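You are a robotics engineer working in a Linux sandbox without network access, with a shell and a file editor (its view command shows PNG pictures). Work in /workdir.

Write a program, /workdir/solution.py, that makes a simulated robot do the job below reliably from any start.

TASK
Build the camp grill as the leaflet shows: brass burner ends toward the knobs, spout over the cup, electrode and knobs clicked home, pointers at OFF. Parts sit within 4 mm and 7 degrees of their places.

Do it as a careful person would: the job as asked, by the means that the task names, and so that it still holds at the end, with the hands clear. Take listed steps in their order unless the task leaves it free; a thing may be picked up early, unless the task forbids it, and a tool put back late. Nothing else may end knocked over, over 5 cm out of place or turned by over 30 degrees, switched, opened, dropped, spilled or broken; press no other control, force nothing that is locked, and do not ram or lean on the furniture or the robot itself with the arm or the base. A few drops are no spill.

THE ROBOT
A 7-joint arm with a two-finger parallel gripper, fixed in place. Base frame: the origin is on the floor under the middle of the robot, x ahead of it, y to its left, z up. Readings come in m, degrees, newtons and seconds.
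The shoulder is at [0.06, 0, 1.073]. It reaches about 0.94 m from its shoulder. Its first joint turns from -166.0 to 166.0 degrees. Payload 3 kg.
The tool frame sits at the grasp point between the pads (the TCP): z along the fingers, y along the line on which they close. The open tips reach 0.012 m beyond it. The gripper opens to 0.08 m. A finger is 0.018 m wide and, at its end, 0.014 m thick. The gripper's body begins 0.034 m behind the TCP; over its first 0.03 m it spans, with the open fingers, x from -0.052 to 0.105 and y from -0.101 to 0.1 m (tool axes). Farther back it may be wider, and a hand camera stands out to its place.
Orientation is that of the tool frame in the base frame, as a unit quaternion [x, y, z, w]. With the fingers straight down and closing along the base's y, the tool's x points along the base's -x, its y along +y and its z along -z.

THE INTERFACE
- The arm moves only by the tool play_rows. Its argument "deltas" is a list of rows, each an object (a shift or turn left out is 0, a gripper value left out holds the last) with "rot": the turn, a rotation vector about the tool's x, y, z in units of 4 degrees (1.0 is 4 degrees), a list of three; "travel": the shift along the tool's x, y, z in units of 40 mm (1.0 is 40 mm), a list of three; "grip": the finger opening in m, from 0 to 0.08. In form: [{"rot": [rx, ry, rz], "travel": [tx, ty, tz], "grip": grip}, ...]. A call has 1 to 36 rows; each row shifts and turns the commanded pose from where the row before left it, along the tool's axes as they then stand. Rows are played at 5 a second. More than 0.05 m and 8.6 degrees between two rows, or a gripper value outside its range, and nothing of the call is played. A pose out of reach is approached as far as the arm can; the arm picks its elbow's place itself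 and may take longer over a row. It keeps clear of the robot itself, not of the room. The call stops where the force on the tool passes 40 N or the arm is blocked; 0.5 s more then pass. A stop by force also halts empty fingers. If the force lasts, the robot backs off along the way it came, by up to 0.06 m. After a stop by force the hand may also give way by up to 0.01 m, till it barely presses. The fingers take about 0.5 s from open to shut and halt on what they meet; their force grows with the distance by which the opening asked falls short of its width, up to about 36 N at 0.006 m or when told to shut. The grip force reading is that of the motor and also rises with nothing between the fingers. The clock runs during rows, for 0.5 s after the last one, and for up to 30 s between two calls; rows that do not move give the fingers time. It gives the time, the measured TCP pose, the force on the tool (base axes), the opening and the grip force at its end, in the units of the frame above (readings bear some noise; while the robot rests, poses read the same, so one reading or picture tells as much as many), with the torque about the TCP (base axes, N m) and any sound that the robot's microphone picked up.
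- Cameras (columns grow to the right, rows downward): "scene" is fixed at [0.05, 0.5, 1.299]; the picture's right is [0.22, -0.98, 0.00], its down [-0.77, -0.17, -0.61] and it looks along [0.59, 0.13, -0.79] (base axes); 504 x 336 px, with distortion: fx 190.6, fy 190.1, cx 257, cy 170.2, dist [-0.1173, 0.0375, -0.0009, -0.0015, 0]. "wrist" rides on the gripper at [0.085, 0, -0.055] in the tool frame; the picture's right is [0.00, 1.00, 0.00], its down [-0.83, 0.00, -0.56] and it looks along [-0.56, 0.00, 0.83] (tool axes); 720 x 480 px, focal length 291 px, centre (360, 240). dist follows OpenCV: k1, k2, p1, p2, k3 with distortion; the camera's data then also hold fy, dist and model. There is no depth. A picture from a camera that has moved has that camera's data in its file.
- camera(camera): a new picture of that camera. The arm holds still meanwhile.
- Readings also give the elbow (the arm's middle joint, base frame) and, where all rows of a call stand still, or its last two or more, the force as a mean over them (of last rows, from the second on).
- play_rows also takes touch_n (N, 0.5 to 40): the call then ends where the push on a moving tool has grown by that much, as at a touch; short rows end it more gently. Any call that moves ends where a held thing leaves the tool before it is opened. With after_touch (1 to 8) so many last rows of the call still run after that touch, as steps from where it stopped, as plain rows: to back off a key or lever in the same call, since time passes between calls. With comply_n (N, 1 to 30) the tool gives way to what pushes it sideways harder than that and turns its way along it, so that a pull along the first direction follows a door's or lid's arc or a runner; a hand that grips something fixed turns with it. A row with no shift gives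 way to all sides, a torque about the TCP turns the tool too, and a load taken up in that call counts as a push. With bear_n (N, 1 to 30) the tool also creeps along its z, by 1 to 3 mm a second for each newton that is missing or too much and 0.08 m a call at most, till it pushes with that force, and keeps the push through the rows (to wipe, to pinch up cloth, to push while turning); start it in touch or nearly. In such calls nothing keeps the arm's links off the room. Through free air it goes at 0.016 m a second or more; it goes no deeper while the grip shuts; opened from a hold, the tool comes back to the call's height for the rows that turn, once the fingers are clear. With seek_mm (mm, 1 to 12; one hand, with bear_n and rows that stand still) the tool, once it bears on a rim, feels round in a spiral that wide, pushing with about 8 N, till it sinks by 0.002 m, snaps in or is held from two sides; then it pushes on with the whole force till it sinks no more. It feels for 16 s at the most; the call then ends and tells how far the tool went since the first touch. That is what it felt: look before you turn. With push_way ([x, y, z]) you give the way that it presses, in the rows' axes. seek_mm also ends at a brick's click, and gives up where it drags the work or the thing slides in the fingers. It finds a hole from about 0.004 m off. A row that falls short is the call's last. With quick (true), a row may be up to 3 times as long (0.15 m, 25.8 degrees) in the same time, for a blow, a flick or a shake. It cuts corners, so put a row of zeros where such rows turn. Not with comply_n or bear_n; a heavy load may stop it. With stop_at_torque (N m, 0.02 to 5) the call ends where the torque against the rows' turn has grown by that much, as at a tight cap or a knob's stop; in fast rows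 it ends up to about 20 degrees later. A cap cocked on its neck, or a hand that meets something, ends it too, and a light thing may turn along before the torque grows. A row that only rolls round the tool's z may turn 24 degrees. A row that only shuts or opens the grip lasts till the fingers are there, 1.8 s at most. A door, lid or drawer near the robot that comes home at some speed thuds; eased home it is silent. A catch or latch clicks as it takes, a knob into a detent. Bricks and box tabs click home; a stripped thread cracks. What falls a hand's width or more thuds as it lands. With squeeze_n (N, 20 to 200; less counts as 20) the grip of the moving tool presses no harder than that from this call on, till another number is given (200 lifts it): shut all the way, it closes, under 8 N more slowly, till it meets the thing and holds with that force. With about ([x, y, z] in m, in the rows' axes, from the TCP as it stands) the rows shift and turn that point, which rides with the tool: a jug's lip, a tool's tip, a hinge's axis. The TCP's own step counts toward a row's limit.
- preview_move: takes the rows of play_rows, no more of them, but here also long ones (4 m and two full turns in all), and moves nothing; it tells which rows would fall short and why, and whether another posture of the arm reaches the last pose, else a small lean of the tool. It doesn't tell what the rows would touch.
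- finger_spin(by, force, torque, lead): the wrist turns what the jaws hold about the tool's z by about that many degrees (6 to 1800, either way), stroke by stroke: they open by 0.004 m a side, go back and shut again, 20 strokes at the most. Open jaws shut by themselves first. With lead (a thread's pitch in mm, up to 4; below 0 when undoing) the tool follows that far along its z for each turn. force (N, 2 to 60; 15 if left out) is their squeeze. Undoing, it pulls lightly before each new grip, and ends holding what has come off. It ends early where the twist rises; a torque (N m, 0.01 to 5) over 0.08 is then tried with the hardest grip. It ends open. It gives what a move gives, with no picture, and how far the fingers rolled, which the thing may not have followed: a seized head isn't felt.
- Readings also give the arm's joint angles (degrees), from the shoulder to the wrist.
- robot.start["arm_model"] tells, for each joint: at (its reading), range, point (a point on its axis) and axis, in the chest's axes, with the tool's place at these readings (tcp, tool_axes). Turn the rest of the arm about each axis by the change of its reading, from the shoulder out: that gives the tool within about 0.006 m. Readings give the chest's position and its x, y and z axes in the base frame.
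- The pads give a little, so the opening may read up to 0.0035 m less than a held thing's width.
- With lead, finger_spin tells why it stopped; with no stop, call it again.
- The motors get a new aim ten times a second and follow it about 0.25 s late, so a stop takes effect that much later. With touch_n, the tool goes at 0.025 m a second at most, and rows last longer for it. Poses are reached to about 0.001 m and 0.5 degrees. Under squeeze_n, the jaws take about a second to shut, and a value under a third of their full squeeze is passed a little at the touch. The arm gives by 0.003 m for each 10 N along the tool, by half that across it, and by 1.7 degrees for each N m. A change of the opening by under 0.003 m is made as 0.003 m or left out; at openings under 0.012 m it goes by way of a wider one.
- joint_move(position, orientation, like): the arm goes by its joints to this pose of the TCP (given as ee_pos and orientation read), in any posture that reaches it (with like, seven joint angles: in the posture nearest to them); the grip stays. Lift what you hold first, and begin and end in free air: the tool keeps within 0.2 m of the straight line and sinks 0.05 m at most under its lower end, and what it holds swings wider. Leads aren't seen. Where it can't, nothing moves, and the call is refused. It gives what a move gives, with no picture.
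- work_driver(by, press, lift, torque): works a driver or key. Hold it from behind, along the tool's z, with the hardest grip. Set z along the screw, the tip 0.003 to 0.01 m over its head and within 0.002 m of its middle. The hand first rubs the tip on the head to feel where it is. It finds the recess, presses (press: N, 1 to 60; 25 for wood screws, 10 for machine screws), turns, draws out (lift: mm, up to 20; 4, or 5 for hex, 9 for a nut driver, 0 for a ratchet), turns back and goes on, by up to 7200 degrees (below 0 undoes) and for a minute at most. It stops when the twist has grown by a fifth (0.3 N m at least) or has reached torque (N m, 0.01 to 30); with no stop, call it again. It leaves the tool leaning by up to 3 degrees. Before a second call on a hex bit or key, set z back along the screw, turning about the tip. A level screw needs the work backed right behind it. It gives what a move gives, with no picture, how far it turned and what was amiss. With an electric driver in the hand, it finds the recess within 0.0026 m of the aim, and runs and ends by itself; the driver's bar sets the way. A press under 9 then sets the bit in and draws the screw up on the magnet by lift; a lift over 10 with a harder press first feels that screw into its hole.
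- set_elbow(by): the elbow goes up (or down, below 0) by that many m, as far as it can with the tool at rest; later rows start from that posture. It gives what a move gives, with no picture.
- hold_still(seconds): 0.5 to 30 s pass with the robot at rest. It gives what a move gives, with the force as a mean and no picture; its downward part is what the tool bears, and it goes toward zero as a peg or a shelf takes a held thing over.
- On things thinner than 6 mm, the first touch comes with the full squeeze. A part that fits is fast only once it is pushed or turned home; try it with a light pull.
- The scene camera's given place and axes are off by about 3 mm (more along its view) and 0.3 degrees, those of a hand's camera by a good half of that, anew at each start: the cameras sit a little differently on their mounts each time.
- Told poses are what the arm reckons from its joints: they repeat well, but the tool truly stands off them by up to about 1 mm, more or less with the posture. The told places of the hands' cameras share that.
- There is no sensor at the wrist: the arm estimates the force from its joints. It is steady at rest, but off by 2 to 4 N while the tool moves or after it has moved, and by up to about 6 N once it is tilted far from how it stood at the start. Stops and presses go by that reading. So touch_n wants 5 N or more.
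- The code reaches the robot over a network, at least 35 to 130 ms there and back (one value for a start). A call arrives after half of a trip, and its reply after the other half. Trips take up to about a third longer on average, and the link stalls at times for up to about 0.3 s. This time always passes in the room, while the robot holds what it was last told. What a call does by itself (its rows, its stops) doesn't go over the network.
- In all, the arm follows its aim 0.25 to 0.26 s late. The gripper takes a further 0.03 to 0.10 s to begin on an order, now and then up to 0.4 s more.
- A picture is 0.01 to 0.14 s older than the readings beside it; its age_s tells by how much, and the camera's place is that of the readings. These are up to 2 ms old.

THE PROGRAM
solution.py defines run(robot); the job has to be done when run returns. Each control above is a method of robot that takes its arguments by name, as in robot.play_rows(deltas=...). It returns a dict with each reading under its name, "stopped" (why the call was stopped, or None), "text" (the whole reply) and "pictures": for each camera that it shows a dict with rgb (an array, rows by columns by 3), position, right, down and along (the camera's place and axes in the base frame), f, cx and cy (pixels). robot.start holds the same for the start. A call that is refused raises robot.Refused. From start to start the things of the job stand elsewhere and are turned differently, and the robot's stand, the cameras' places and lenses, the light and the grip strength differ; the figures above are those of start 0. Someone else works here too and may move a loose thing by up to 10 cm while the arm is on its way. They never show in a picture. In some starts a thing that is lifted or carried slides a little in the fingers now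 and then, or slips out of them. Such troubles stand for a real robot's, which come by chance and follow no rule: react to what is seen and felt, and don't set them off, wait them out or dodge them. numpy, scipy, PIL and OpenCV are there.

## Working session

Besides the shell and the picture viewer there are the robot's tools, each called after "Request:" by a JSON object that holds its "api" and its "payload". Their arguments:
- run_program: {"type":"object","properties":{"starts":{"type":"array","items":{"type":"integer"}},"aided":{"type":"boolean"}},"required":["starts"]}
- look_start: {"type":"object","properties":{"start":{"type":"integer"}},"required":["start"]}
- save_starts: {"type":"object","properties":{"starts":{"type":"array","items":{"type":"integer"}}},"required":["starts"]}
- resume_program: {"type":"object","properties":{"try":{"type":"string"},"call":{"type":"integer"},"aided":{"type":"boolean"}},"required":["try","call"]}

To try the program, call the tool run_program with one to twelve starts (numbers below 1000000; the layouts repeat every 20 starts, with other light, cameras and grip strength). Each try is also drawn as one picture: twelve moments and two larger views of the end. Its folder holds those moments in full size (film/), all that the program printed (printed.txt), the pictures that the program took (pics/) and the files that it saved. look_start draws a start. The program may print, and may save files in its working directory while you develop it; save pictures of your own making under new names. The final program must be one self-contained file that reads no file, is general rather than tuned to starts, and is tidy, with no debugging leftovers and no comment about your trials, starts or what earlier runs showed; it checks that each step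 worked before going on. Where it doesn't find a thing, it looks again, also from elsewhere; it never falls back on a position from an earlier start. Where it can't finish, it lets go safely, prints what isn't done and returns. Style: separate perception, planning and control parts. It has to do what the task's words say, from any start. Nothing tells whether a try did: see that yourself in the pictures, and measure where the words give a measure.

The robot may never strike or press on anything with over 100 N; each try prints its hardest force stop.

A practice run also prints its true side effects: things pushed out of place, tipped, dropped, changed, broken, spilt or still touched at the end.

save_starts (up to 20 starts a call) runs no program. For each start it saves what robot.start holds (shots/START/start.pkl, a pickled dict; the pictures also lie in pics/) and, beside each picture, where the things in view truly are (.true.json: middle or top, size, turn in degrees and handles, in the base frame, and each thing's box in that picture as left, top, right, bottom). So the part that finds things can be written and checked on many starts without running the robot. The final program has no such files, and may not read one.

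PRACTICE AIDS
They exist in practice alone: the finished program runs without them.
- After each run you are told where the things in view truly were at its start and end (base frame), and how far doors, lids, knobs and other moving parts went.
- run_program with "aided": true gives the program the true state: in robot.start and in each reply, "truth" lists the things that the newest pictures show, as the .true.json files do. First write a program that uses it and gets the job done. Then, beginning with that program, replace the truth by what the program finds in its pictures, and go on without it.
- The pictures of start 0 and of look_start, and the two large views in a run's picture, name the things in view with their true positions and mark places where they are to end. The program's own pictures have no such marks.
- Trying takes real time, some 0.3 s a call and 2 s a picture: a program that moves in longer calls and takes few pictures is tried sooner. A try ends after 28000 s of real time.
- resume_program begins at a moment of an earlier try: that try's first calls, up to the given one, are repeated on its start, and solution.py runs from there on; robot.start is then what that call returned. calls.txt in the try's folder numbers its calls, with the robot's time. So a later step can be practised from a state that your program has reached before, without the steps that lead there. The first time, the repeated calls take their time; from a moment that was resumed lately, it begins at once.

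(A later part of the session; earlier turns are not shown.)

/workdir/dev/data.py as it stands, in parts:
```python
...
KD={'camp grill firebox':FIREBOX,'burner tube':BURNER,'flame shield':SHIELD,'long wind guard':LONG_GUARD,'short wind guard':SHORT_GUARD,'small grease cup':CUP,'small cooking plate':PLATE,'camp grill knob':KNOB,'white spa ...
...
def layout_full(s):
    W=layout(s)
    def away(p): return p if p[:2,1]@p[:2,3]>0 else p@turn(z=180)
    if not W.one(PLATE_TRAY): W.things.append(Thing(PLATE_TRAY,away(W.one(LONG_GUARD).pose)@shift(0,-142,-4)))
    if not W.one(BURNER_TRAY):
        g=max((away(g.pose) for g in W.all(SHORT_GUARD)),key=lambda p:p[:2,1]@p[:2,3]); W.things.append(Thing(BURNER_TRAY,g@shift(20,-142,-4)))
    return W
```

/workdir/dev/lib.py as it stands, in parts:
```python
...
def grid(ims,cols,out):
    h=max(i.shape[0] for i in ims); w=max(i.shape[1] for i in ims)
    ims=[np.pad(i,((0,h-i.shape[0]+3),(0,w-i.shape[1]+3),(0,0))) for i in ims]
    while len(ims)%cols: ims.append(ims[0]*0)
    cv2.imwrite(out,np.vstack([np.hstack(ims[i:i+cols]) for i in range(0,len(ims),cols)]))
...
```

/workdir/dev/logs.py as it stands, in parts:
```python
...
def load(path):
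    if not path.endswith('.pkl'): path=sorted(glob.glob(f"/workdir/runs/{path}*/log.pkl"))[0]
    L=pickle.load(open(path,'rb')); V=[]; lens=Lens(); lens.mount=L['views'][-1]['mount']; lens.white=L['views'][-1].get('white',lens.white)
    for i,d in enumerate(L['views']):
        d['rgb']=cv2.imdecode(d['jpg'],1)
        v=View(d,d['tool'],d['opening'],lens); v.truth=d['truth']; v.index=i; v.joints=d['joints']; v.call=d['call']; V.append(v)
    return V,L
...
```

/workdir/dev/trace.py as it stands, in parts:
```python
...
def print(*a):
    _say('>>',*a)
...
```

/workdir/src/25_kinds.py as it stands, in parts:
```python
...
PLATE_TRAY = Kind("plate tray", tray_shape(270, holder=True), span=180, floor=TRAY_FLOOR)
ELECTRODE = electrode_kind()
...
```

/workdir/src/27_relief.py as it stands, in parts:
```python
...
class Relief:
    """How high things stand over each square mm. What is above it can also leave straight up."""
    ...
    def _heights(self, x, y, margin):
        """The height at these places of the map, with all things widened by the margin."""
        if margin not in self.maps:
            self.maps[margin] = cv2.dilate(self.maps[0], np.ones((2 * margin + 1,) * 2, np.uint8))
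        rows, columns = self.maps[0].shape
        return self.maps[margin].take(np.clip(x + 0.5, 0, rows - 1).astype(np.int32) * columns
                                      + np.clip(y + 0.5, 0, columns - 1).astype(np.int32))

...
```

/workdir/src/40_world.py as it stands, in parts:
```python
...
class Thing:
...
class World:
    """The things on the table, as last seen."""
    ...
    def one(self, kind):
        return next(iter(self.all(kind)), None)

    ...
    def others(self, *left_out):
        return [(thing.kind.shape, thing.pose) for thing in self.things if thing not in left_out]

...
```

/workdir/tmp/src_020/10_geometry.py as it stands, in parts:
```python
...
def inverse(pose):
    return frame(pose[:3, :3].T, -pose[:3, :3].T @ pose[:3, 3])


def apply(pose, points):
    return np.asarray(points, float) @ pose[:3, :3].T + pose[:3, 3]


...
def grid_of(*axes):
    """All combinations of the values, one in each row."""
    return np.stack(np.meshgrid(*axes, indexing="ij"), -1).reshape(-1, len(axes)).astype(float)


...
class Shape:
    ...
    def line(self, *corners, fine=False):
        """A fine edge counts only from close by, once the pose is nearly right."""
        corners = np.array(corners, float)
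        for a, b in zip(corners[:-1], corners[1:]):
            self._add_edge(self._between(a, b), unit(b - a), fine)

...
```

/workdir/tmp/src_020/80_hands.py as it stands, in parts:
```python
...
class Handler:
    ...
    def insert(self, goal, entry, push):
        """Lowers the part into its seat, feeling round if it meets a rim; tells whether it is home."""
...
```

```bash
cd /workdir; grep -v refit runs/021_start0/trace.txt | cut -c1-200 | head -42; echo; grep -n "" runs/021_start2/trace.txt | cut -c1-200 | head -20
```

```text
[36|v9] plan electrode ('14.8 o40.2 w26.2', array([ 0. , 16.1, 22.8]), 'h156', 'p0', None, ('cooking plate', None, 90))
[40|v10] plan electrode ('14.8 o42.2 w28.2', array([ 0. , 16.1, 22.8]), 'h-9', 'p0', None, ('cooking plate', None, 90))
[44|v11] plan electrode ('14.8 o42.2 w28.2', array([ 0. , 16.1, 22.8]), 'h-9', 'p0', None, ('cooking plate', None, 90))
[47|v11] sink 6 err [-1.   0.2  6.5] [-0.1 -0.2  0.3] F [0.  0.6 0.1] None
[48|v11] sink -4 err [-0.2 -0.1 -1.1] [-0.  -0.2 -0.3] F [ 0.2 -0.3 -0.2] stopped in row 7: the force on
[50|v11] >> the fingers missed the electrode
[50|v11] RECOVER the fingers missed the electrode None [160.1 538.8 768.9] None
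[66|v14] plan electrode ('14.8 o40.2 w26.2', array([ 0. , 16.1, 22.8]), 'h158', 'p0', None, ('cooking plate', None, 90))
[70|v15] plan electrode ('15.6 o37.2 w28.2', array([ 0. , 16.1, 22.8]), 'h173', 'p0', None, ('cooking plate', None, 90))
[74|v16] plan electrode ('14.9 o40.2 w26.2', array([ 0. , 16.1, 22.8]), 'h-23', 'p0', None, ('cooking plate', None, 90))
[79|v17] plan electrode ('16.2 o40.2 w26.2', array([ 0. , 17. , 22.8]), 'h-23', 'p0', None, ('cooking plate', None, 90))
[82|v17] sink 6 err [-0.2 -0.4  6.5] [-0.1 -0.1  0. ] F [ 1.1  0.8 -1.2] None
[83|v17] sink -4 err [ 0.1 -0.3 -4.8] [-0.1 -0.1  0. ] F [ 0.1 -0.1  0.6] None
[85|v17] >> the fingers missed the electrode
[85|v17] RECOVER the fingers missed the electrode None [158.6 534.5 763.3] None
[101|v20] stray electrode [('0.68', array([172.9, 533.5, 750.6]), '70 92'), ('0.51', array([256.4, 491.6, 768.8]), '-100 20'), ('0.47', array([223.1, 519.7, 780.5]), '-34 21')] TRUE [([0.175, 0.534, 0
[117|v24] stray knob [('0.74', array([143.2, 584. , 758.6]), '-45 1'), ('0.43', array([ 97.2, 632.1, 757. ]), '-45 0'), ('0.20', array([295.6, 555.9, 771.3]), '52 128')] TRUE [([0.098, 0.632, 0.758], 
[128|v26] q [ 39   0 -27 127   0  68   0]
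[151|v32] plan electrode ('16.3 o33.3 w28.3', array([ 0. , 17. , 22.8]), 'h84', 'p0', None, ('cooking plate', None, 90))
[155|v33] plan electrode ('16.3 o33.3 w28.3', array([ 0. , 17. , 22.8]), 'h84', 'p0', None, ('cooking plate', None, 90))
[159|v34] plan electrode ('15.6 o33.3 w28.3', array([ 0. , 16.1, 22.8]), 'h85', 'p0', None, ('cooking plate', None, 90))
[162|v34] sink 6 err [0.3 0.1 5.4] [ 0.   0.  -0.3] F [-0.6  0.2  0.6] None
[163|v34] sink -4 err [ 0.3 -0.  -1.1] [-0.2  0.   0.2] F [-0.4  0.3  1.4] stopped in row 7: the force on
[165|v34] >> the fingers missed the electrode
[165|v34] RECOVER the fingers missed the electrode None [174.2 533.9 768.5] None
[182|v37] plan electrode ('16.3 o42.2 w28.2', array([ 0. , 17. , 22.8]), 'h-82', 'p0', None, ('cooking plate', None, 90))
[185|v37] q [  45   21   32  128  -19   36 -187]
[187|v38] plan electrode ('16.3 o42.2 w28.2', array([ 0. , 17. , 22.8]), 'h-81', 'p0', None, ('cooking plate', None, 90))
[192|v39] plan electrode ('15.0 o42.2 w28.2', array([ 0. , 16.1, 22.8]), 'h-81', 'p0', None, ('cooking plate', None, 90))
[195|v39] sink 6 err [-0.7  0.3  5.3] [ 0.1 -0.1 -0.4] F [-0.2 -0.5  1.7] None
[196|v39] sink -4 err [ 0.7  0.3 -1.3] [0.3 0.5 0.1] F [-0.1 -1.2  4.9] None
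[199|v39] >> the fingers missed the electrode
[199|v39] RECOVER the fingers missed the electrode None [176.8 534.  768.4] None
[216|v42] plan electrode ('16.1 o40.2 w26.2', array([ 0. , 17. , 22.8]), 'h102', 'p0', None, ('cooking plate', None, 90))
[220|v43] plan electrode ('16.1 o40.2 w26.2', array([ 0. , 17. , 22.8]), 'h102', 'p0', None, ('cooking plate', None, 90))
[224|v44] plan electrode ('14.8 o40.2 w26.2', array([ 0. , 16.1, 22.8]), 'h103', 'p0', None, ('cooking plate', None, 90))
[227|v44] sink 6 err [-0.2  0.6  6.1] [ 0.2  0.1 -0.1] F [ 1.  -0.7  0.8] None
[228|v44] sink -4 err [ 0.5 -0.1 -0.9] [ 0.1  0.1 -0.1] F [-0.3  0.1  2.2] stopped in row 7: the force on
[230|v44] >> the fingers missed the electrode
[230|v44] RECOVER the fingers missed the electrode None [179.5 534.  768.5] None
[240|v45] q [ 97  18 -25 122  26  48  52]
[247|v47] plan electrode ('16.1 o40.2 w26.2', array([ 0. , 17. , 22.8]), 'h101', 'p0', None, ('cooking plate', None, 90))

1:[23|v5] q [  69  -12  -28  159  -19   21 -156]
2:[37|v9] plan electrode None
3:[37|v9] >> the electrode can't be gripped where it lies
4:[37|v9] RECOVER the electrode can't be gripped where it lies None [363.8 294.  932.4] None
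5:[53|v12] refit firebox 0.77 [ 0.1 -0.1  0.2  0.  -0.  -0. ] z740.2
6:[53|v12] refit leaflet 0.88 [-0.1 -0.8 -0.2  0.   0.  -0.1] z742.5
7:[53|v12] refit flame shield 0.69 [-0.   0.7  0.   0.  -0.  -0.2] z743.7
8:[53|v12] refit flame shield 0.84 [-0.7  0.3 -0.1  0.   0.  -0. ] z742.9
9:[53|v12] plan electrode None
10:[53|v12] >> the electrode can't be gripped where it lies
11:[53|v12] RECOVER the electrode can't be gripped where it lies None [354.7 311.1 902.2] None
12:[69|v15] refit firebox 0.77 [-0.  -0.  -0.1 -0.  -0.   0. ] z740.0
13:[69|v15] refit leaflet 0.92 [ 0.2 -0.   0.   0.  -0.   0. ] z742.5
14:[69|v15] plan electrode None
15:[69|v15] >> the electrode can't be gripped where it lies
16:[69|v15] RECOVER the electrode can't be gripped where it lies None [344.6 328.7 902.3] None
17:[85|v18] refit firebox 0.77 [-0.  -0.   0.3 -0.  -0.   0. ] z740.3
18:[85|v18] refit leaflet 0.91 [-0.4  0.4  0.   0.   0.   0.1] z742.6
19:[85|v18] refit cooking plate 0.42 [-0.1  0.6 -0.2 -0.   0.  -0. ] z744.7
20:[85|v18] plan electrode None
```

```bash
cd /workdir && cat dev/calls.py; python3 dev/calls.py 021_start0 45:52 81:87 161:167 | cut -c1-220; grep -v refit runs/021_start4/trace.txt | cut -c1-200 | head -30; grep -v refit runs/021_start10/trace.txt | cut -c1-200 | head -34; cd dev; python3 ov.py 021_start0 2 1.6 200,150,600,480 10 11 17 34
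```

```text
import pickle,sys,glob,numpy as np
np.set_printoptions(precision=1,suppress=True,linewidth=200)
L=pickle.load(open(sorted(glob.glob(f'/workdir/runs/{sys.argv[1]}*/log.pkl'))[0],'rb'))
skip={'stopped','text','time','ee_pos','orientation','contact_force','ft_torque','gripper_width','grip_force','joint angles','elbow',"joints allow a turn about the tool's z of",'chest position','chest axes','truth','mean force'}
for a in sys.argv[2:]:
    lo,hi=map(int,a.split(':'))
    for i in range(lo,min(hi,len(L['calls']))):
        n,kw,r=L['calls'][i]
        if 'ee_pos' not in r: continue
        print(i+1,n[:4],len(kw.get('deltas',[])),{k:v for k,v in kw.items() if k!='deltas'},'t%.1f'%r['time'],np.array(r['ee_pos'])*1e3,'F',np.array(r['contact_force']),'T',r['ft_torque'],'o%.1f'%(r['gripper_width']*1e3),'g',r['grip_force'],(r['stopped'] or '')[:110],{k:v for k,v in r.items() if k not in skip} or '')
46 play 7 {'touch_n': 7} t85.4 [160.1 537.7 780.8] F [-0.1  0.3  1.6] T [-0.11, 0.04, 0.28] o42.0 g 0.1  
47 play 7 {'touch_n': 7} t87.3 [159.3 538.7 773.4] F [0.  0.6 0.1] T [-0.17, -0.03, 0.17] o42.0 g 0.0  
48 play 7 {'touch_n': 6} t89.3 [160.1 538.4 765.8] F [ 0.2 -0.3 -0.2] T [-0.15, -0.04, 0.19] o42.0 g 0.0 stopped in row 7: the force on the tool changed by as much as was asked; the commanded pose now lies on the ro {'st
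49 play 1 {'squeeze_n': 200.0} t90.8 [160.2 538.7 768.9] F [ 1.3 -0.9  6.4] T [-0.15, 0.09, 0.07] o0.0 g 27.9  
50 hold 0 {'seconds': 0.5} t91.8 [160.1 538.8 768.9] F [ 1.4 -1.   6.4] T [-0.15, 0.1, 0.06] o0.0 g 27.4  
51 play 1 {} t93.2 [160.2 538.5 768.7] F [ 1.2  0.  -0.6] T [-0.08, 0.1, 0.09] o4.1 g 0.0  
52 play 8 {} t95.3 [159.7 538.  825.3] F [ 0.  -0.8 -1.4] T [0.0, -0.02, -0.05] o4.1 g 0.1  
82 play 7 {'touch_n': 7} t146.0 [158.4 534.4 774.2] F [ 1.1  0.8 -1.2] T [-0.13, 0.1, 0.27] o40.6 g 0.1  
83 play 7 {'touch_n': 6} t147.9 [158.7 534.5 762.9] F [ 0.1 -0.1  0.6] T [-0.01, -0.03, 0.34] o40.6 g 0.2  
84 play 1 {'squeeze_n': 200.0} t153.5 [158.6 534.5 763.3] F [ 0.1 -3.1  0.2] T [-0.07, -0.08, -0.06] o16.8 g 35.6  
85 hold 0 {'seconds': 0.5} t154.5 [158.6 534.5 763.3] F [ 0.2 -2.7  0.5] T [-0.1, -0.12, -0.05] o16.8 g 36.1  
86 play 1 {} t155.8 [158.4 535.5 763.3] F [ 0.1 -0.3 -1.3] T [0.0, -0.09, 0.1] o20.9 g 0.1  
87 play 8 {} t157.9 [158.7 534.8 822.6] F [-0.4 -0.4 -1.9] T [-0.06, -0.05, 0.02] o20.9 g 0.1  
162 play 7 {'touch_n': 7} t290.6 [174.3 533.4 772.2] F [-0.6  0.2  0.6] T [-0.07, -0.19, 0.12] o33.6 g 0.0  
163 play 7 {'touch_n': 6} t292.8 [174.3 533.3 765.7] F [-0.4  0.3  1.4] T [-0.04, -0.15, 0.34] o33.6 g 0.1 stopped in row 7: the force on the tool changed by as much as was asked; the commanded pose now lies on the ro {'
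164 play 1 {'squeeze_n': 200.0} t293.8 [174.2 533.9 768.5] F [-1.5  0.5  5.4] T [-0.21, -0.2, 0.23] o0.0 g 27.7  
165 hold 0 {'seconds': 0.5} t294.8 [174.2 533.9 768.5] F [-1.5  0.5  5.5] T [-0.21, -0.2, 0.24] o0.0 g 28.3  
166 play 1 {} t296.2 [174.2 533.7 768.6] F [-0.9  1.4 -0.7] T [-0.2, -0.19, 0.22] o4.1 g 0.0  
167 play 8 {} t298.3 [174.2 532.9 825.7] F [ 0.5  0.1 -1.4] T [-0.02, 0.08, -0.05] o4.1 g 0.1  
[36|v9] plan electrode ('13.8 o40.5 w26.5', array([ 0. , 16.1, 22.8]), 'h124', 'p0', None, ('cooking plate', None, 90))
[39|v9] q [ 54  12  31 141 -12  30 -29]
[41|v10] plan electrode ('13.8 o40.5 w26.5', array([ 0. , 16.1, 22.8]), 'h123', 'p0', None, ('cooking plate', None, 90))
[46|v11] plan electrode ('13.8 o40.5 w26.5', array([ 0. , 16.1, 22.8]), 'h123', 'p0', None, ('cooking plate', None, 90))
[49|v11] sink 6 err [-0.4 -0.1  5.7] [ 0.  -0.  -0.4] F [-0.2 -0.1  1.5] None
[50|v11] sink -4 err [ 0.7  0.5 -0.6] [-0.  -0.1  0.1] F [ 1.2 -1.4  2.6] stopped in row 7: the force on
[52|v11] closed o25.8 F [ 1.3 -1.1  0.6]
[55|v12] hold 0.84 [ 0.  -0.1 -0.3  0.   0.  -0. ] o25.8 F [-0.6  0.4  0.6]
[60|v13] hold 0.93 [-0.  -0.1 -0.2  0.1 -0.  -0.1] o25.8 F [ 1.  -0.2 -0.5]
[62|v13] sink 10.0 err [ 0.2  0.2 10.6] [ 0. -0.  0.] F [1.7 0.9 0.6] None
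[64|v14] hold 0.79 [ 0.  -0.1 -0.   0.   0.  -0. ] o25.8 F [1.6 0.8 0.6]
[67|v14] sink -6 err [0.2 0.1 0.6] [0. 0. 0.] F [0.9 0.5 1.8] stopped in row 4: the force on
[67|v14] lower True short 0.6 clicks 0
[72|v15] >> electrode set down for a better grip
[72|v15] plan electrode ('1.7 o27.0 w13.0', array([ 0. ,  7.5, 24. ]), 'h43', 'p1', None, ('firebox', None, 0))
[76|v16] plan electrode ('1.7 o27.0 w13.0', array([ 0. ,  7.5, 24. ]), 'h44', 'p1', None, ('firebox', None, 0))
[80|v17] plan electrode ('1.7 o27.0 w13.0', array([ 0. ,  7.5, 24. ]), 'h44', 'p1', None, ('firebox', None, 0))
[83|v17] sink 6 err [-0.   0.2  6.9] [-0.2  0.1 -0. ] F [0.1 0.6 1. ] None
[85|v17] sink 0 err [-0.3 -0.3 -0.1] [ 0.3 -0.1 -0. ] F [ 0.3 -0.1  2.3] None
[87|v17] closed o11.6 F [0.4 0.1 2.3]
[90|v18] hold 0.69 [ 0.4  0.1 -0.5 -0.   2.6 -0. ] o11.6 F [ 0.1 -0.5  0.4]
[94|v19] hold 0.80 [ 0.  0. -0. -0. -0. -0.] o11.6 F [1.7 0.2 3.1]
[96|v19] sink 19 err [ 0.2  0.2 18.6] [0.2 0.1 0.2] F [2.  0.3 0.7] None
[98|v20] hold 0.85 [ 0.  0.  0. -0. -0. -0.] o11.6 F [1.9 0.2 1. ]
[102|v20] sink -5 err [-0.  -0.4  2.1] [0.2 0.1 0.2] F [ 2.5 -0.3  2.7] stopped in row 4: the force on
[102|v20] lower True short 2.1 clicks 0
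[107|v21] >> electrode set down for a better grip
[107|v21] plan electrode ('0.1 o27.0 w13.0', array([ 0.,  0., 29.]), 'h46', 'p0', None, ('firebox', 0, 0))
[111|v22] plan electrode ('0.1 o27.0 w13.0', array([ 0.,  0., 29.]), 'h46', 'p0', None, ('firebox', 0, 0))
[115|v23] plan electrode ('0.1 o27.0 w13.0', array([ 0.,  0., 29.]), 'h46', 'p0', None, ('firebox', 0, 0))
[36|v9] plan electrode ('14.7 o40.2 w26.2', array([ 0. , 16.1, 22.8]), 'h68', 'p0', None, ('cooking plate', None, 90))
[40|v10] plan electrode ('14.7 o40.2 w26.2', array([ 0. , 16.1, 22.8]), 'h68', 'p0', None, ('cooking plate', None, 90))
[44|v11] plan electrode ('14.7 o40.2 w26.2', array([ 0. , 16.1, 22.8]), 'h68', 'p0', None, ('cooking plate', None, 90))
[47|v11] sink 6 err [1.  0.2 6. ] [0.  0.2 0.1] F [-0.7  0.   0.8] None
[48|v11] sink -4 err [ 0.2 -0.8  0.1] [ 0.3 -0.5  0.1] F [-0.5 -0.6  1.4] stopped in row 6: the force on
[50|v11] >> the fingers missed the electrode
[50|v11] RECOVER the fingers missed the electrode None [154.4 463.1 768.6] None
[67|v14] plan electrode ('14.8 o40.2 w26.2', array([ 0. , 16.1, 22.8]), 'h157', 'p0', None, ('cooking plate', None, 90))
[72|v15] plan electrode ('14.8 o40.2 w26.2', array([ 0. , 16.1, 22.8]), 'h-23', 'p0', None, ('cooking plate', None, 90))
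[76|v16] plan electrode ('16.1 o40.2 w26.2', array([ 0. , 17. , 22.8]), 'h157', 'p0', None, ('cooking plate', None, 90))
[81|v17] plan electrode ('16.1 o40.2 w26.2', array([ 0. , 17. , 22.8]), 'h157', 'p0', None, ('cooking plate', None, 90))
[84|v17] sink 6 err [-0.9  0.1  5.8] [-0.2  0.2 -0.3] F [0.4 0.7 1.1] None
[85|v17] sink -4 err [ 0.2  0.6 -3.9] [-0.1  0.3 -0.3] F [-0.5 -0.1  0.9] None
[87|v17] >> the fingers missed the electrode
[87|v17] RECOVER the fingers missed the electrode None [154.9 465.9 763.6] None
[103|v19] q [ 56   7  27 137 -22  42 -53]
[105|v20] stray knob [('0.79', array([140.5, 513.5, 758. ]), '-44 1'), ('0.23', array([170.9, 348. , 751.9]), '145 85'), ('0.18', array([240. , 280.2, 760.4]), '-54 85')] TRUE [([0.091, 0.575, 0.758],
[105|v20] plan electrode ('14.6 o33.3 w28.3', array([ 3.9, 14.8, 21.7]), 'h46', 'p0', None, ('cooking plate', None, 90))
[109|v21] plan electrode ('14.4 o42.3 w28.3', array([ 0. , 16.1, 22.8]), 'h51', 'p0', None, ('cooking plate', None, 90))
[113|v22] plan electrode ('13.9 o35.5 w26.5', array([ 0. , 14.8, 22.8]), 'h42', 'p0', None, ('cooking plate', None, 90))
[117|v23] plan electrode ('12.9 o35.5 w26.5', array([ 0. , 14.8, 22.8]), 'h44', 'p0', None, ('cooking plate', None, 90))
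[120|v23] sink 6 err [-0.3  0.3  6. ] [ 0.2  0.1 -0.2] F [-0.4  0.4 -0.1] None
[122|v23] sink 0 err [-0.8 -0.3  0.9] [-0.  -0.3 -0.2] F [-1.1 -0.6  1.4] stopped in row 1: the force on
[124|v23] closed o26.1 F [-0.6 -0.1 -1.1]
[127|v24] hold 0.74 [-0.4  0.1 -0.8  0.  -0.  -0. ] o26.1 F [-0.4  0.5 -2.3]
[131|v25] hold 0.84 [-0.1  0.1 -0.2  0.  -0.  -0.1] o26.1 F [-0.1  0.1 -1.4]
[133|v25] sink 10.0 err [-0.2  0.3 10.2] [-0.2  0.1 -0.3] F [ 0.5  0.8 -0.6] None
[135|v26] hold 0.86 [ 0.   0.1 -0.   0.   0.  -0.1] o26.1 F [ 0.3  0.8 -0.7]
[138|v26] sink -6 err [-0.4  0.5 -0.5] [ 0.1  0.3 -0.2] F [-0.2 -0.7 -0.8] stopped in row 4: the force on
[138|v26] lower True short -0.5 clicks 0
[143|v27] >> electrode set down for a better grip
[143|v27] plan electrode ('5.6 o27.0 w13.0', array([ 0. , 10.6, 20. ]), 'h137', 'p20', None, ('firebox', None, 0))
[148|v28] plan electrode ('5.6 o27.0 w13.0', array([ 0. , 10.6, 20. ]), 'h137', 'p20', None, ('firebox', None, 0))
[153|v29] plan electrode ('2.2 o22.0 w13.0', array([ 0.,  9., 24.]), 'h137', 'p10', None, ('firebox', None, 0))
```

View /workdir/tmp/a.png

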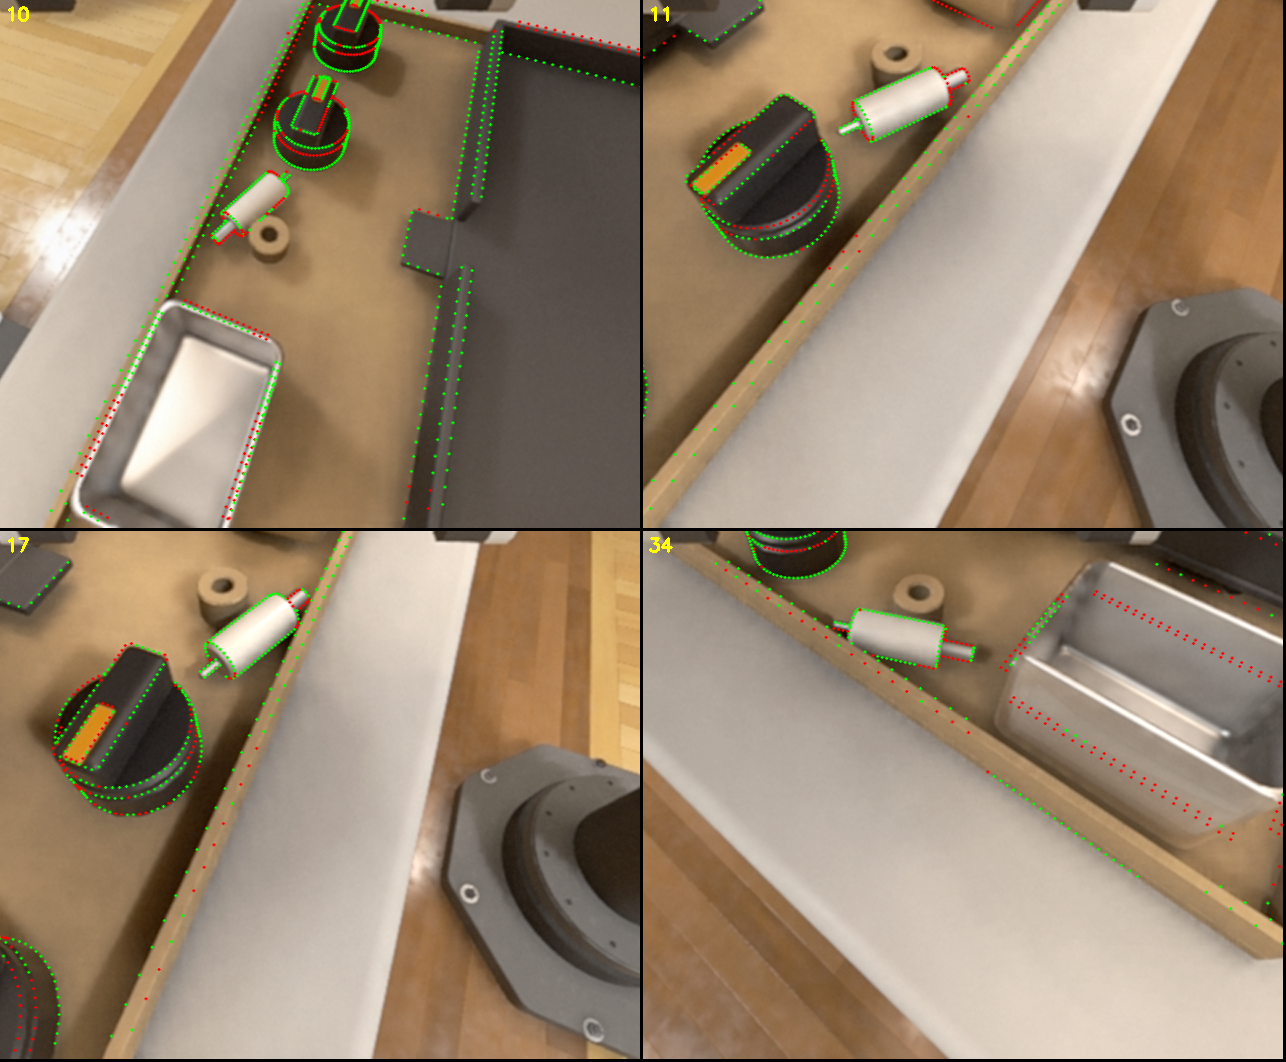

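```bash
cd /workdir && cat > tmp/w1.py <<'E'
import sys; sys.path.insert(0,'dev')
from data import *
KN={k.name:k for k in KD.values()}
ims=[]
for s in (0,2,4,9,10):
    if s==9: W=layout_full(s)
    else:
        L=pickle.load(open(f'runs/021_start{s}/log.pkl','rb')); W=World(); W.things=[Thing(KN[n],p,q) for n,p,q in L['views'][10]['world']]
    tray=W.one(PLATE_TRAY).pose; R=Relief(W.others(),0)
    g=grid_of(np.arange(-70,-190,-.25),np.arange(-50,90,.25))[:,::-1]
    m=apply(R.to_map@tray,np.c_[g,0*g[:,0]]); h=R._heights(m[:,0],m[:,1],0).reshape(480,560)-tray[2,3]
    im=cv2.applyColorMap(np.clip(h*7,0,255).astype(np.uint8),cv2.COLORMAP_TURBO)
    e=W.one(ELECTRODE); print(s,apply(inverse(tray),e.middle),(inverse(tray)@e.pose)[:3,2])
    for x in range(0,560,40): cv2.line(im,(x,0),(x,8),(255,255,255))
    cv2.putText(im,str(s),(5,30),0,.8,(255,255,255),2); ims.append(cv2.resize(im,None,fx=.75,fy=.75))
grid(ims,3,'tmp/a.png')
E
python3 tmp/w1.py
```

```text
0 [   7.12 -146.15   10.98] [-0.92  0.4  -0.  ]
2 [  29.56 -153.97    8.53] [ 0.98 -0.21  0.  ]
4 [   3.02 -131.96   10.36] [-0.19 -0.98 -0.  ]
9 [   8.77 -145.84    9.5 ] [ 0.86 -0.52  0.  ]
10 [   5.25 -150.96   11.47] [ 0.93 -0.37 -0.01]
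```

View /workdir/tmp/a.png

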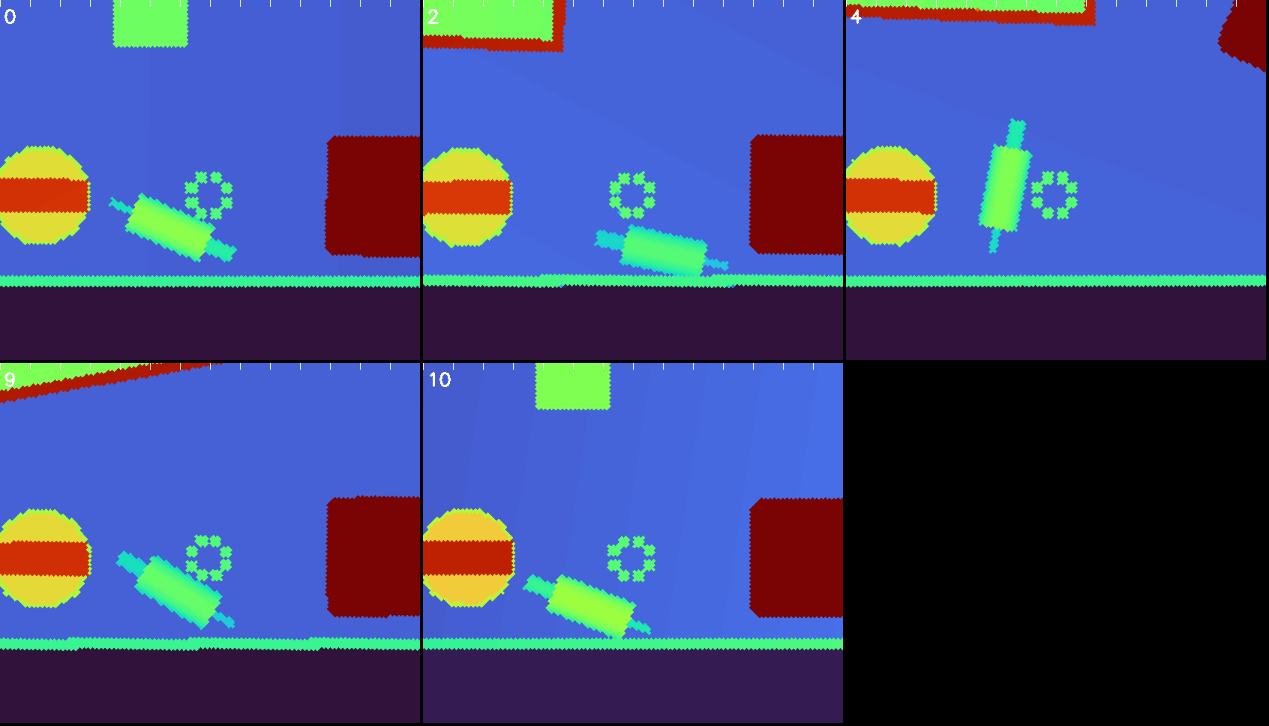

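```bash
cd /workdir && awk '/plan grease cup/{f=1} f' runs/021_start10/trace.txt | grep -v "plan knob\|refit knob" | cut -c1-170 | awk 'NR<=62'
```

```text
[378|v66] plan grease cup ('0.1 o69.2 w55.2', array([ 0.,  0., 31.]), 'h46', 'p0', None, ('firebox', 0, 0))
[382|v67] refit grease cup 0.54 [ 0.7  1.6  0.   0.   0.  -1.6] z743.7
[382|v67] plan grease cup ('0.1 o69.2 w55.2', array([ 0.,  0., 31.]), 'h44', 'p0', None, ('firebox', 0, 0))
[386|v68] refit grease cup 0.43 [ 0.1  1.4  0.1 -0.  -0.  -0.3] z743.7
[386|v68] plan grease cup ('0.1 o69.2 w55.2', array([ 0.,  0., 31.]), 'h44', 'p0', None, ('firebox', 0, 0))
[389|v68] sink 6 err [-0.5  0.3  6.7] [-0.  -0.2 -0.2] F [-1.8 -0.5  0.4] None
[391|v68] sink 0 err [0.8 0.3 0.7] [-0.1  0.1  0.1] F [-1.4 -0.1 -0.6] None
[393|v68] closed o55.8 F [-1.6  0.1 -0.6]
[396|v69] hold 0.15 [0. 0. 0. 0. 0. 0.] o55.8 F [-0.8  0.8 -1.7]
[400|v70] hold 0.25 [ 0.2 -0.1 -0.5  0.2 -8.2  0.2] o55.8 F [-1.7 -0.6 -1.4]
[400|v70] refit firebox 0.71 [ 0.1 -0.1  0.3 -0.1 -0.  -0.1] z740.3
[404|v70] sink 26 err [-0.2 -0.7 25.2] [ 0.  -0.2 -0.1] F [-1.2  0.3  0.7] None
[406|v71] hold 0.31 [-0.4  0.3 -0.2  0.5 -8.6 -0.1] o55.8 F [-1.2  0.3  0.2]
[406|v71] refit firebox 0.61 [-0.1  0.3  0.   0.   0.   0. ] z740.3
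[409|v71] sink -5 err [-0.7 -1.   7.2] [-0.   0.4  0. ] F [-5.4 -2.2  1.4] stopped in row 6: the force on
[409|v71] lower False short 7.2 clicks 1
[414|v72] hold 0.36 [-0.2 -0.2 -0.2  0.  -0.  -0. ] o55.8 F [-1.5 -1.3 -0.2]
[414|v72] refit firebox 0.77 [-0.4 -0.4 -0.   0.   0.   0.1] z740.3
[416|v72] sink 26 err [-0.4 -0.9 26.2] [-0.1  0.   0.2] F [-0.7 -0.3  0.6] None
[418|v73] hold 0.39 [-1.7  0.   0.8 -0.1 -4.3  0.1] o55.8 F [-0.7 -0.2  0.5]
[418|v73] refit firebox 0.68 [ 0.4  0.4 -0.   0.   0.  -0.1] z740.3
[421|v73] sink -5 err [0.7 0.5 7.5] [ 0.  -0.2  0.1] F [-0.4  1.2  1.8] stopped in row 7: the force on
[421|v73] lower False short 7.5 clicks 1
[426|v74] hold 0.55 [ 0.1 -0.  -0.2 -0.  -0.   0. ] o55.8 F [-1.9  0.6 -1.2]
[426|v74] refit firebox 0.78 [-0.2 -0.1 -0.2  0.   0.  -0. ] z740.1
[428|v74] sink 26 err [ 0.2 -0.  25.9] [-0.2 -0.   0.2] F [-0.8  0.3  0.6] None
[430|v75] hold 0.44 [-0.  0.  0.  0.  0.  0.] o55.8 F [-0.8  0.3  0.6]
[433|v75] sink -5 err [0.7 0.3 9. ] [ 0.1 -0.1 -0. ] F [ 0.2 -0.4  1.2] stopped in row 6: the force on
[433|v75] lower False short 9.0 clicks 1
[438|v76] hold 0.57 [-0.1  0.   0.1 -0.  -0.   0. ] o55.8 F [-0.4  0.  -0.8]
[438|v76] refit firebox 0.80 [ 0.3 -0.1  0.1  0.  -0.   0.1] z740.2
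[440|v76] sink 26 err [ 0.1 -0.5 25.7] [-0. -0. -0.] F [-2.3  0.6  0.5] None
[442|v77] hold 0.44 [ 0.  0. -0.  0.  0. -0.] o55.8 F [-2.3  0.8  0.5]
[445|v77] sink -5 err [0.6 1.1 7.2] [ 0.1 -0.1  0.2] F [-3.2 -0.2  3. ] stopped in row 7: the force on
[445|v77] lower False short 7.2 clicks 1
[446|v77] >> the grease cup did not go in
[446|v77] RECOVER the grease cup did not go in grease cup [381.  291.7 838.9] None
[451|v77] sink -8 err [0.1 0.2 6.7] [ 0.1 -0.  -0. ] F [-1.6 -0.5  2.7] stopped in row 7: the force on
[467|v80] refit firebox 0.80 [-0.1 -0.2 -0.1 -0.1  0.  -0.1] z740.1
[467|v80] refit plate tray 0.74 [ 0.9  3.3  0.   0.  -0.  -0.5] z740.1
[467|v80] refit burner tray 0.72 [ 0.5 -0.5 -0.  -0.  -0.  -0. ] z739.8
[467|v80] refit cooking plate 0.79 [-1.3  2.8 -0.8 -0.1 -0.   0.1] z744.6
[467|v80] refit electrode 0.84 [ 0.4 -0.2 -0.4  0.  -0.   0. ] z762.7
[467|v80] refit flame shield 0.91 [-0.3 -1.1 -0.5  0.  -0.   0. ] z791.3
[467|v80] refit flame shield 0.91 [ 0.5 -0.1 -0.1  0.  -0.   0.1] z791.9
[467|v80] refit grease cup 0.67 [ 1.5  4.2 -1.1 15.8  0.8  0.2] z749.4
[467|v80] plan grease cup ('0.2 o69.2 w55.2', array([ 0.,  0., 31.]), 'h45', 'p16', None, ('firebox', 0, 0))
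[472|v81] refit grease cup 0.74 [-1.7 -1.   0.3  0.  -0.  -0.1] z749.4
[472|v81] plan grease cup ('0.2 o69.2 w55.2', array([ 0.,  0., 31.]), 'h44', 'p16', None, ('firebox', 0, 0))
[477|v82] refit grease cup 0.75 [-0.1  0.2  0.2  0.   0.   0. ] z749.7
[477|v82] plan grease cup ('0.2 o69.2 w55.2', array([ 0.,  0., 31.]), 'h44', 'p16', None, ('firebox', 0, 0))
[480|v82] sink 6 err [-0.5  0.1  6.1] [ 0.  -0.1  0.1] F [-1.7 -1.   1. ] None
[482|v82] sink 0 err [-0.2 -0.1 -0.2] [ 0.  -0.1  0.1] F [-1.4  1.   1.2] None
[484|v82] closed o55.8 F [-1.6  1.   1.5]
[487|v83] hold 0.73 [-0.1 -0.1 -0.4 -0.   0.4  0. ] o55.8 F [-1.5 -0.5  0. ]
[491|v84] hold 0.73 [ 0.1 -0.  -0.1 -0.   0.1  0. ] o55.8 F [-1.8  0.  -0.2]
[491|v84] refit firebox 0.73 [-0.   0.  -0.1 -0.  -0.   0.1] z740.0
[493|v84] sink 26 err [ 0.4 -0.5 26. ] [-0.2 -0.1 -0.1] F [-1.1 -0.2  0.7] None
[495|v85] hold 0.77 [ 0.1 -0.  -0.1  0.   0.   0. ] o55.8 F [-1.3  0.   0.6]
[495|v85] refit firebox 0.69 [ 0.1  0.3  0.2  0.  -0.  -0.1] z740.3
[499|v85] sink -5 err [0.4 0.4 0.4] [0.5 0.  0.1] F [-1.6  0.4  0.8] stopped in row 6: the force on
[499|v85] lower True short 0.4 clicks 1
```

```bash
cd /workdir && awk '/plan cooking plate/{f=1} f' runs/021_start10/trace.txt | cut -c1-170 | awk 'NR<=75'
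```

```text
[578|v98] plan cooking plate ('0.9 o18.0 w4.0', array([-20., -86.,  26.]), 'h135', 'p0', None, ('firebox', 0, 0))
[582|v99] refit cooking plate 0.80 [ 0.1  0.6 -0.8 -0.  -0.  -0.1] z743.8
[582|v99] plan cooking plate ('0.9 o18.0 w4.0', array([-20., -86.,  26.]), 'h135', 'p0', None, ('firebox', 0, 0))
[586|v100] refit cooking plate 0.78 [ 0.1 -0.1  0.1 -0.   0.  -0. ] z743.9
[586|v100] plan cooking plate ('0.9 o18.0 w4.0', array([-20., -86.,  26.]), 'h135', 'p0', None, ('firebox', 0, 0))
[589|v100] sink 6 err [ 0.3 -1.1  6.6] [ 0.   0.1 -0.2] F [-1.2  1.4  0.2] None
[590|v100] sink -4 err [ 0.2  0.5 -2.1] [ 0.   0.1 -0.2] F [-2.6  0.3  1. ] stopped in row 7: the force on
[593|v100] closed o3.9 F [-1.7  0.2 -0.8]
[594|v100] swing True 40 [  0.5  16.3  60.1 -40.   -0.1   0.2] o4.3 F [-2.2 -0.7 -6.7] None
[597|v101] hold 0.58 [-0.  -0.6 -1.5  1.2  4.3 -0.2] o4.3 F [-1.5  0.2 -5.8]
[601|v102] hold 0.66 [-0.   0.  -0.2 -0.  -0.   0.1] o4.3 F [-2.3 -0.7 -6.9]
[605|v102] sink 19 err [-0.5 -0.7 19.9] [-0.2  0.1  0. ] F [-1.6  0.4 -4.6] None
[607|v103] hold 0.66 [ 0.1 -0.  -1.4 -0.2 -7.  -0. ] o4.3 F [-1.6  0.5 -4.7]
[608|v103] swing False 40 [-0.5  0.8  4.6  0.9  0.1  0.1] o3.9 F [ 0.1 -2.4  2.6] None
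[610|v103] sink -5 err [-0.   0.5  4.2] [ 0.6 -0.  -0. ] F [-0.7  0.  -2.2] stopped in row 4: the force on
[610|v103] lower False short 4.2 clicks 3
[611|v103] swing True 40 [ -0.2  19.4  59.1 -40.5  -0.2   0.1] o3.9 F [-0.3  1.6 -2.6] None
[616|v104] hold 0.76 [-0.   0.   0.1 -0.  -0.   0. ] o3.9 F [-1.8 -0.8 -5.3]
[620|v104] sink 19 err [-0.7 -0.5 18.5] [ 0.1  0.1 -0. ] F [-1.9  0.2 -4.9] None
[622|v105] hold 0.75 [-0. -0.  0. -0. -0.  0.] o3.9 F [-1.9  0.1 -5.1]
[623|v105] swing False 40 [ 2.1 -0.1  9.2 -1.9 -0.1 -1.2] o4.7 F [ 0.1 -0.2 -3.4] stopped in row 18: the force o
[626|v105] sink -5 err [ 0.4 -1.  10.8] [0.1 0.  0.3] F [-3.7 -4.7  6.5] stopped in row 3: the force on
[627|v105] lower False short 3.2 clicks 3
[628|v105] swing True 40 [  2.7  17.2  61.2 -39.4  -0.5  -0.2] o4.7 F [ 0.2 -2.9 -4.6] None
[633|v106] hold 0.73 [-0.   0.1  0.1  0.   0.   0.1] o3.9 F [-2.   0.1 -5. ]
[637|v106] sink 19 err [ 0.5  0.4 18.1] [0.  0.2 0.1] F [-2.3  0.1 -4. ] None
[639|v107] hold 0.73 [-0.  -0.   0.1  0.   0.   0. ] o3.9 F [-2.4  0.  -3.8]
[640|v107] swing False 40 [ 2.1  0.4  9.4 -1.7 -0.4 -1. ] o4.7 F [-0.4 -2.5 -1.9] stopped in row 17: the force o
[642|v107] sink -5 err [-0.1 -0.9 10.9] [-0.4 -0.1  0.1] F [ 0.9 -1.  -4. ] stopped in row 4: the force on
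[643|v107] lower False short 9.2 clicks 3
[644|v107] swing True 40 [  1.8  18.2  61.3 -39.8  -0.8  -0. ] o4.7 F [-0.8 -7.7 -0.8] None
[649|v108] hold 0.75 [-0. -0.  0.  0.  0. -0.] o3.9 F [-2.1 -0.6 -5.8]
[653|v108] sink 19 err [-0.5 -1.3 19.1] [-0.1  0.1  0.1] F [-2.8 -0.8 -5.2] None
[655|v109] hold 0.74 [-0. -0.  0.  0.  0.  0.] o4.3 F [-2.6 -0.6 -5.4]
[656|v109] swing False 40 [ 2.6 -0.2  9.1 -1.8 -0.3 -1.4] o4.7 F [ 0.4 -2.7 -3.5] stopped in row 18: the force o
[658|v109] sink -5 err [ 0.7  0.5 11.3] [-0.4  0.1 -0. ] F [ 0.4 -1.  -6. ] stopped in row 4: the force on
[659|v109] lower False short 5.2 clicks 3
[660|v109] swing True 40 [-0.4 -9.   6.2 -1.3  0.3  1.8] o4.3 F [-3.3 -3.2 -1.3] stopped in row 2: the force on
[661|v109] >> the cooking plate did not go in
[661|v109] RECOVER the cooking plate did not go in cooking plate [387.1 321.1 865.8] None
[665|v109] swing False 40 [-0.9  0.7  8.5 -3.2 -0.1 -0.2] o4.3 F [ 1.7 -0.3 -0.7] stopped in row 19: the force o
[667|v109] sink -8 err [-0.7 -0.2 13.3] [ 0.2 -0.2 -0.2] F [-0.3 -0.5 -1.2] stopped in row 4: the force on
[683|v112] refit firebox 0.83 [-0.6  1.6 -0.3  0.1 -0.  -0.4] z740.0
[683|v112] refit plate tray 0.92 [-0.9  1.6 -0.2  0.   0.   0.4] z739.9
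[683|v112] refit electrode 0.83 [ 0.2 -0.1 -0.3  0.  -0.   0.2] z762.3
[683|v112] refit flame shield 0.92 [-0.1  0.8  0.2  0.   0.  -0.2] z791.4
[683|v112] refit flame shield 0.89 [-0.4  0.1  0.   0.   0.  -0. ] z791.9
[683|v112] refit grease cup 0.91 [-0.1 -0.6 -0.6  0.  -0.   0.4] z768.9
[683|v112] refit knob 0.59 [ 1.6 -0.2 -0.5 -0.7 -2.8 -1.9] z801.0
[683|v112] refit knob 0.68 [-2.3 -0.9 -0.2 -0.  -0.  -2.5] z801.9
[683|v112] refit cooking plate 0.35 [-4.8  1.9  0.1  0.   0.   0.2] z757.5
[683|v112] plan cooking plate ('0.9 o18.0 w4.0', array([-20., -86.,  26.]), 'h135', 'p0', None, ('firebox', 0, 0))
[687|v113] refit cooking plate 0.36 [ 1.1 -2.3  0.8  0.   0.  -0.7] z758.3
[687|v113] plan cooking plate ('0.9 o18.0 w4.0', array([-20., -86.,  26.]), 'h135', 'p0', None, ('firebox', 0, 0))
[691|v114] refit cooking plate 0.42 [ 1.  -0.5  1.2 -0.   0.   0.4] z759.4
[691|v114] plan cooking plate ('0.9 o18.0 w4.0', array([-20., -86.,  26.]), 'h135', 'p0', None, ('firebox', 0, 0))
[694|v114] sink 6 err [-0.   0.   6.6] [-0.2 -0.   0.2] F [-1.7  0.4  0.3] None
[695|v114] sink -4 err [-0.   0.  -4.1] [-0.   0.1 -0.1] F [-2.1  0.1 -0.8] None
[697|v114] closed o3.9 F [-1.7  0.5 -0.8]
[698|v114] swing True 40 [ -0.   16.7  60.8 -40.   -0.1   0. ] o4.3 F [-1.9 -0.5 -4.9] None
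[701|v115] hold 0.40 [-0.   0.9 -0.2  8.1 -0.5  0.3] o4.7 F [-1.6 -0.8 -4.5]
[703|v115] >> a part slipped from the fingers
[703|v115] RECOVER a part slipped from the fingers None [232.8 585.7 931.4] stopped in row 3: the held thing left the tool; the commanded pose is now the measured one
[719|v118] refit firebox 0.81 [-0.4  0.4 -0.1  0.  -0.   0.1] z739.9
[719|v118] refit plate tray 0.78 [-0.1  0.1  0.2 -0.   0.2  0.1] z740.0
[719|v118] refit long wind guard 0.59 [-2.6  5.2 -0.1 -0.  -0.  -0.9] z744.0
[719|v118] stray cooking plate [('0.82', array([239.1, 570. , 758.5]), '-48 0')] TRUE [([0.24, 0.57, 0.759], -48.0, 0)]
[719|v118] plan cooking plate ('0.9 o18.0 w4.0', array([-20., -86.,  26.]), 'h132', 'p0', None, ('firebox', 0, 0))
[724|v119] refit cooking plate 0.77 [-0.  -0.3  0.1  0.   0.  -0.1] z743.6
[724|v119] plan cooking plate ('0.9 o18.0 w4.0', array([-20., -86.,  26.]), 'h132', 'p0', None, ('firebox', 0, 0))
[728|v120] refit cooking plate 0.73 [0.5 0.  0.4 0.  0.1 0.1] z743.9
[728|v120] plan cooking plate ('0.9 o18.0 w4.0', array([-20., -86.,  26.]), 'h132', 'p0', None, ('firebox', 0, 0))
[731|v120] sink 6 err [0.2 0.8 6.3] [-0.  -0.1 -0.3] F [-2.4  0.7 -0.4] None
[732|v120] sink -4 err [ 0.5 -0.3 -2.3] [-0.  -0.1  0.3] F [-1.3  0.5  0.3] stopped in row 7: the force on
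[735|v120] closed o3.9 F [-1.9  0.6 -0.9]
```

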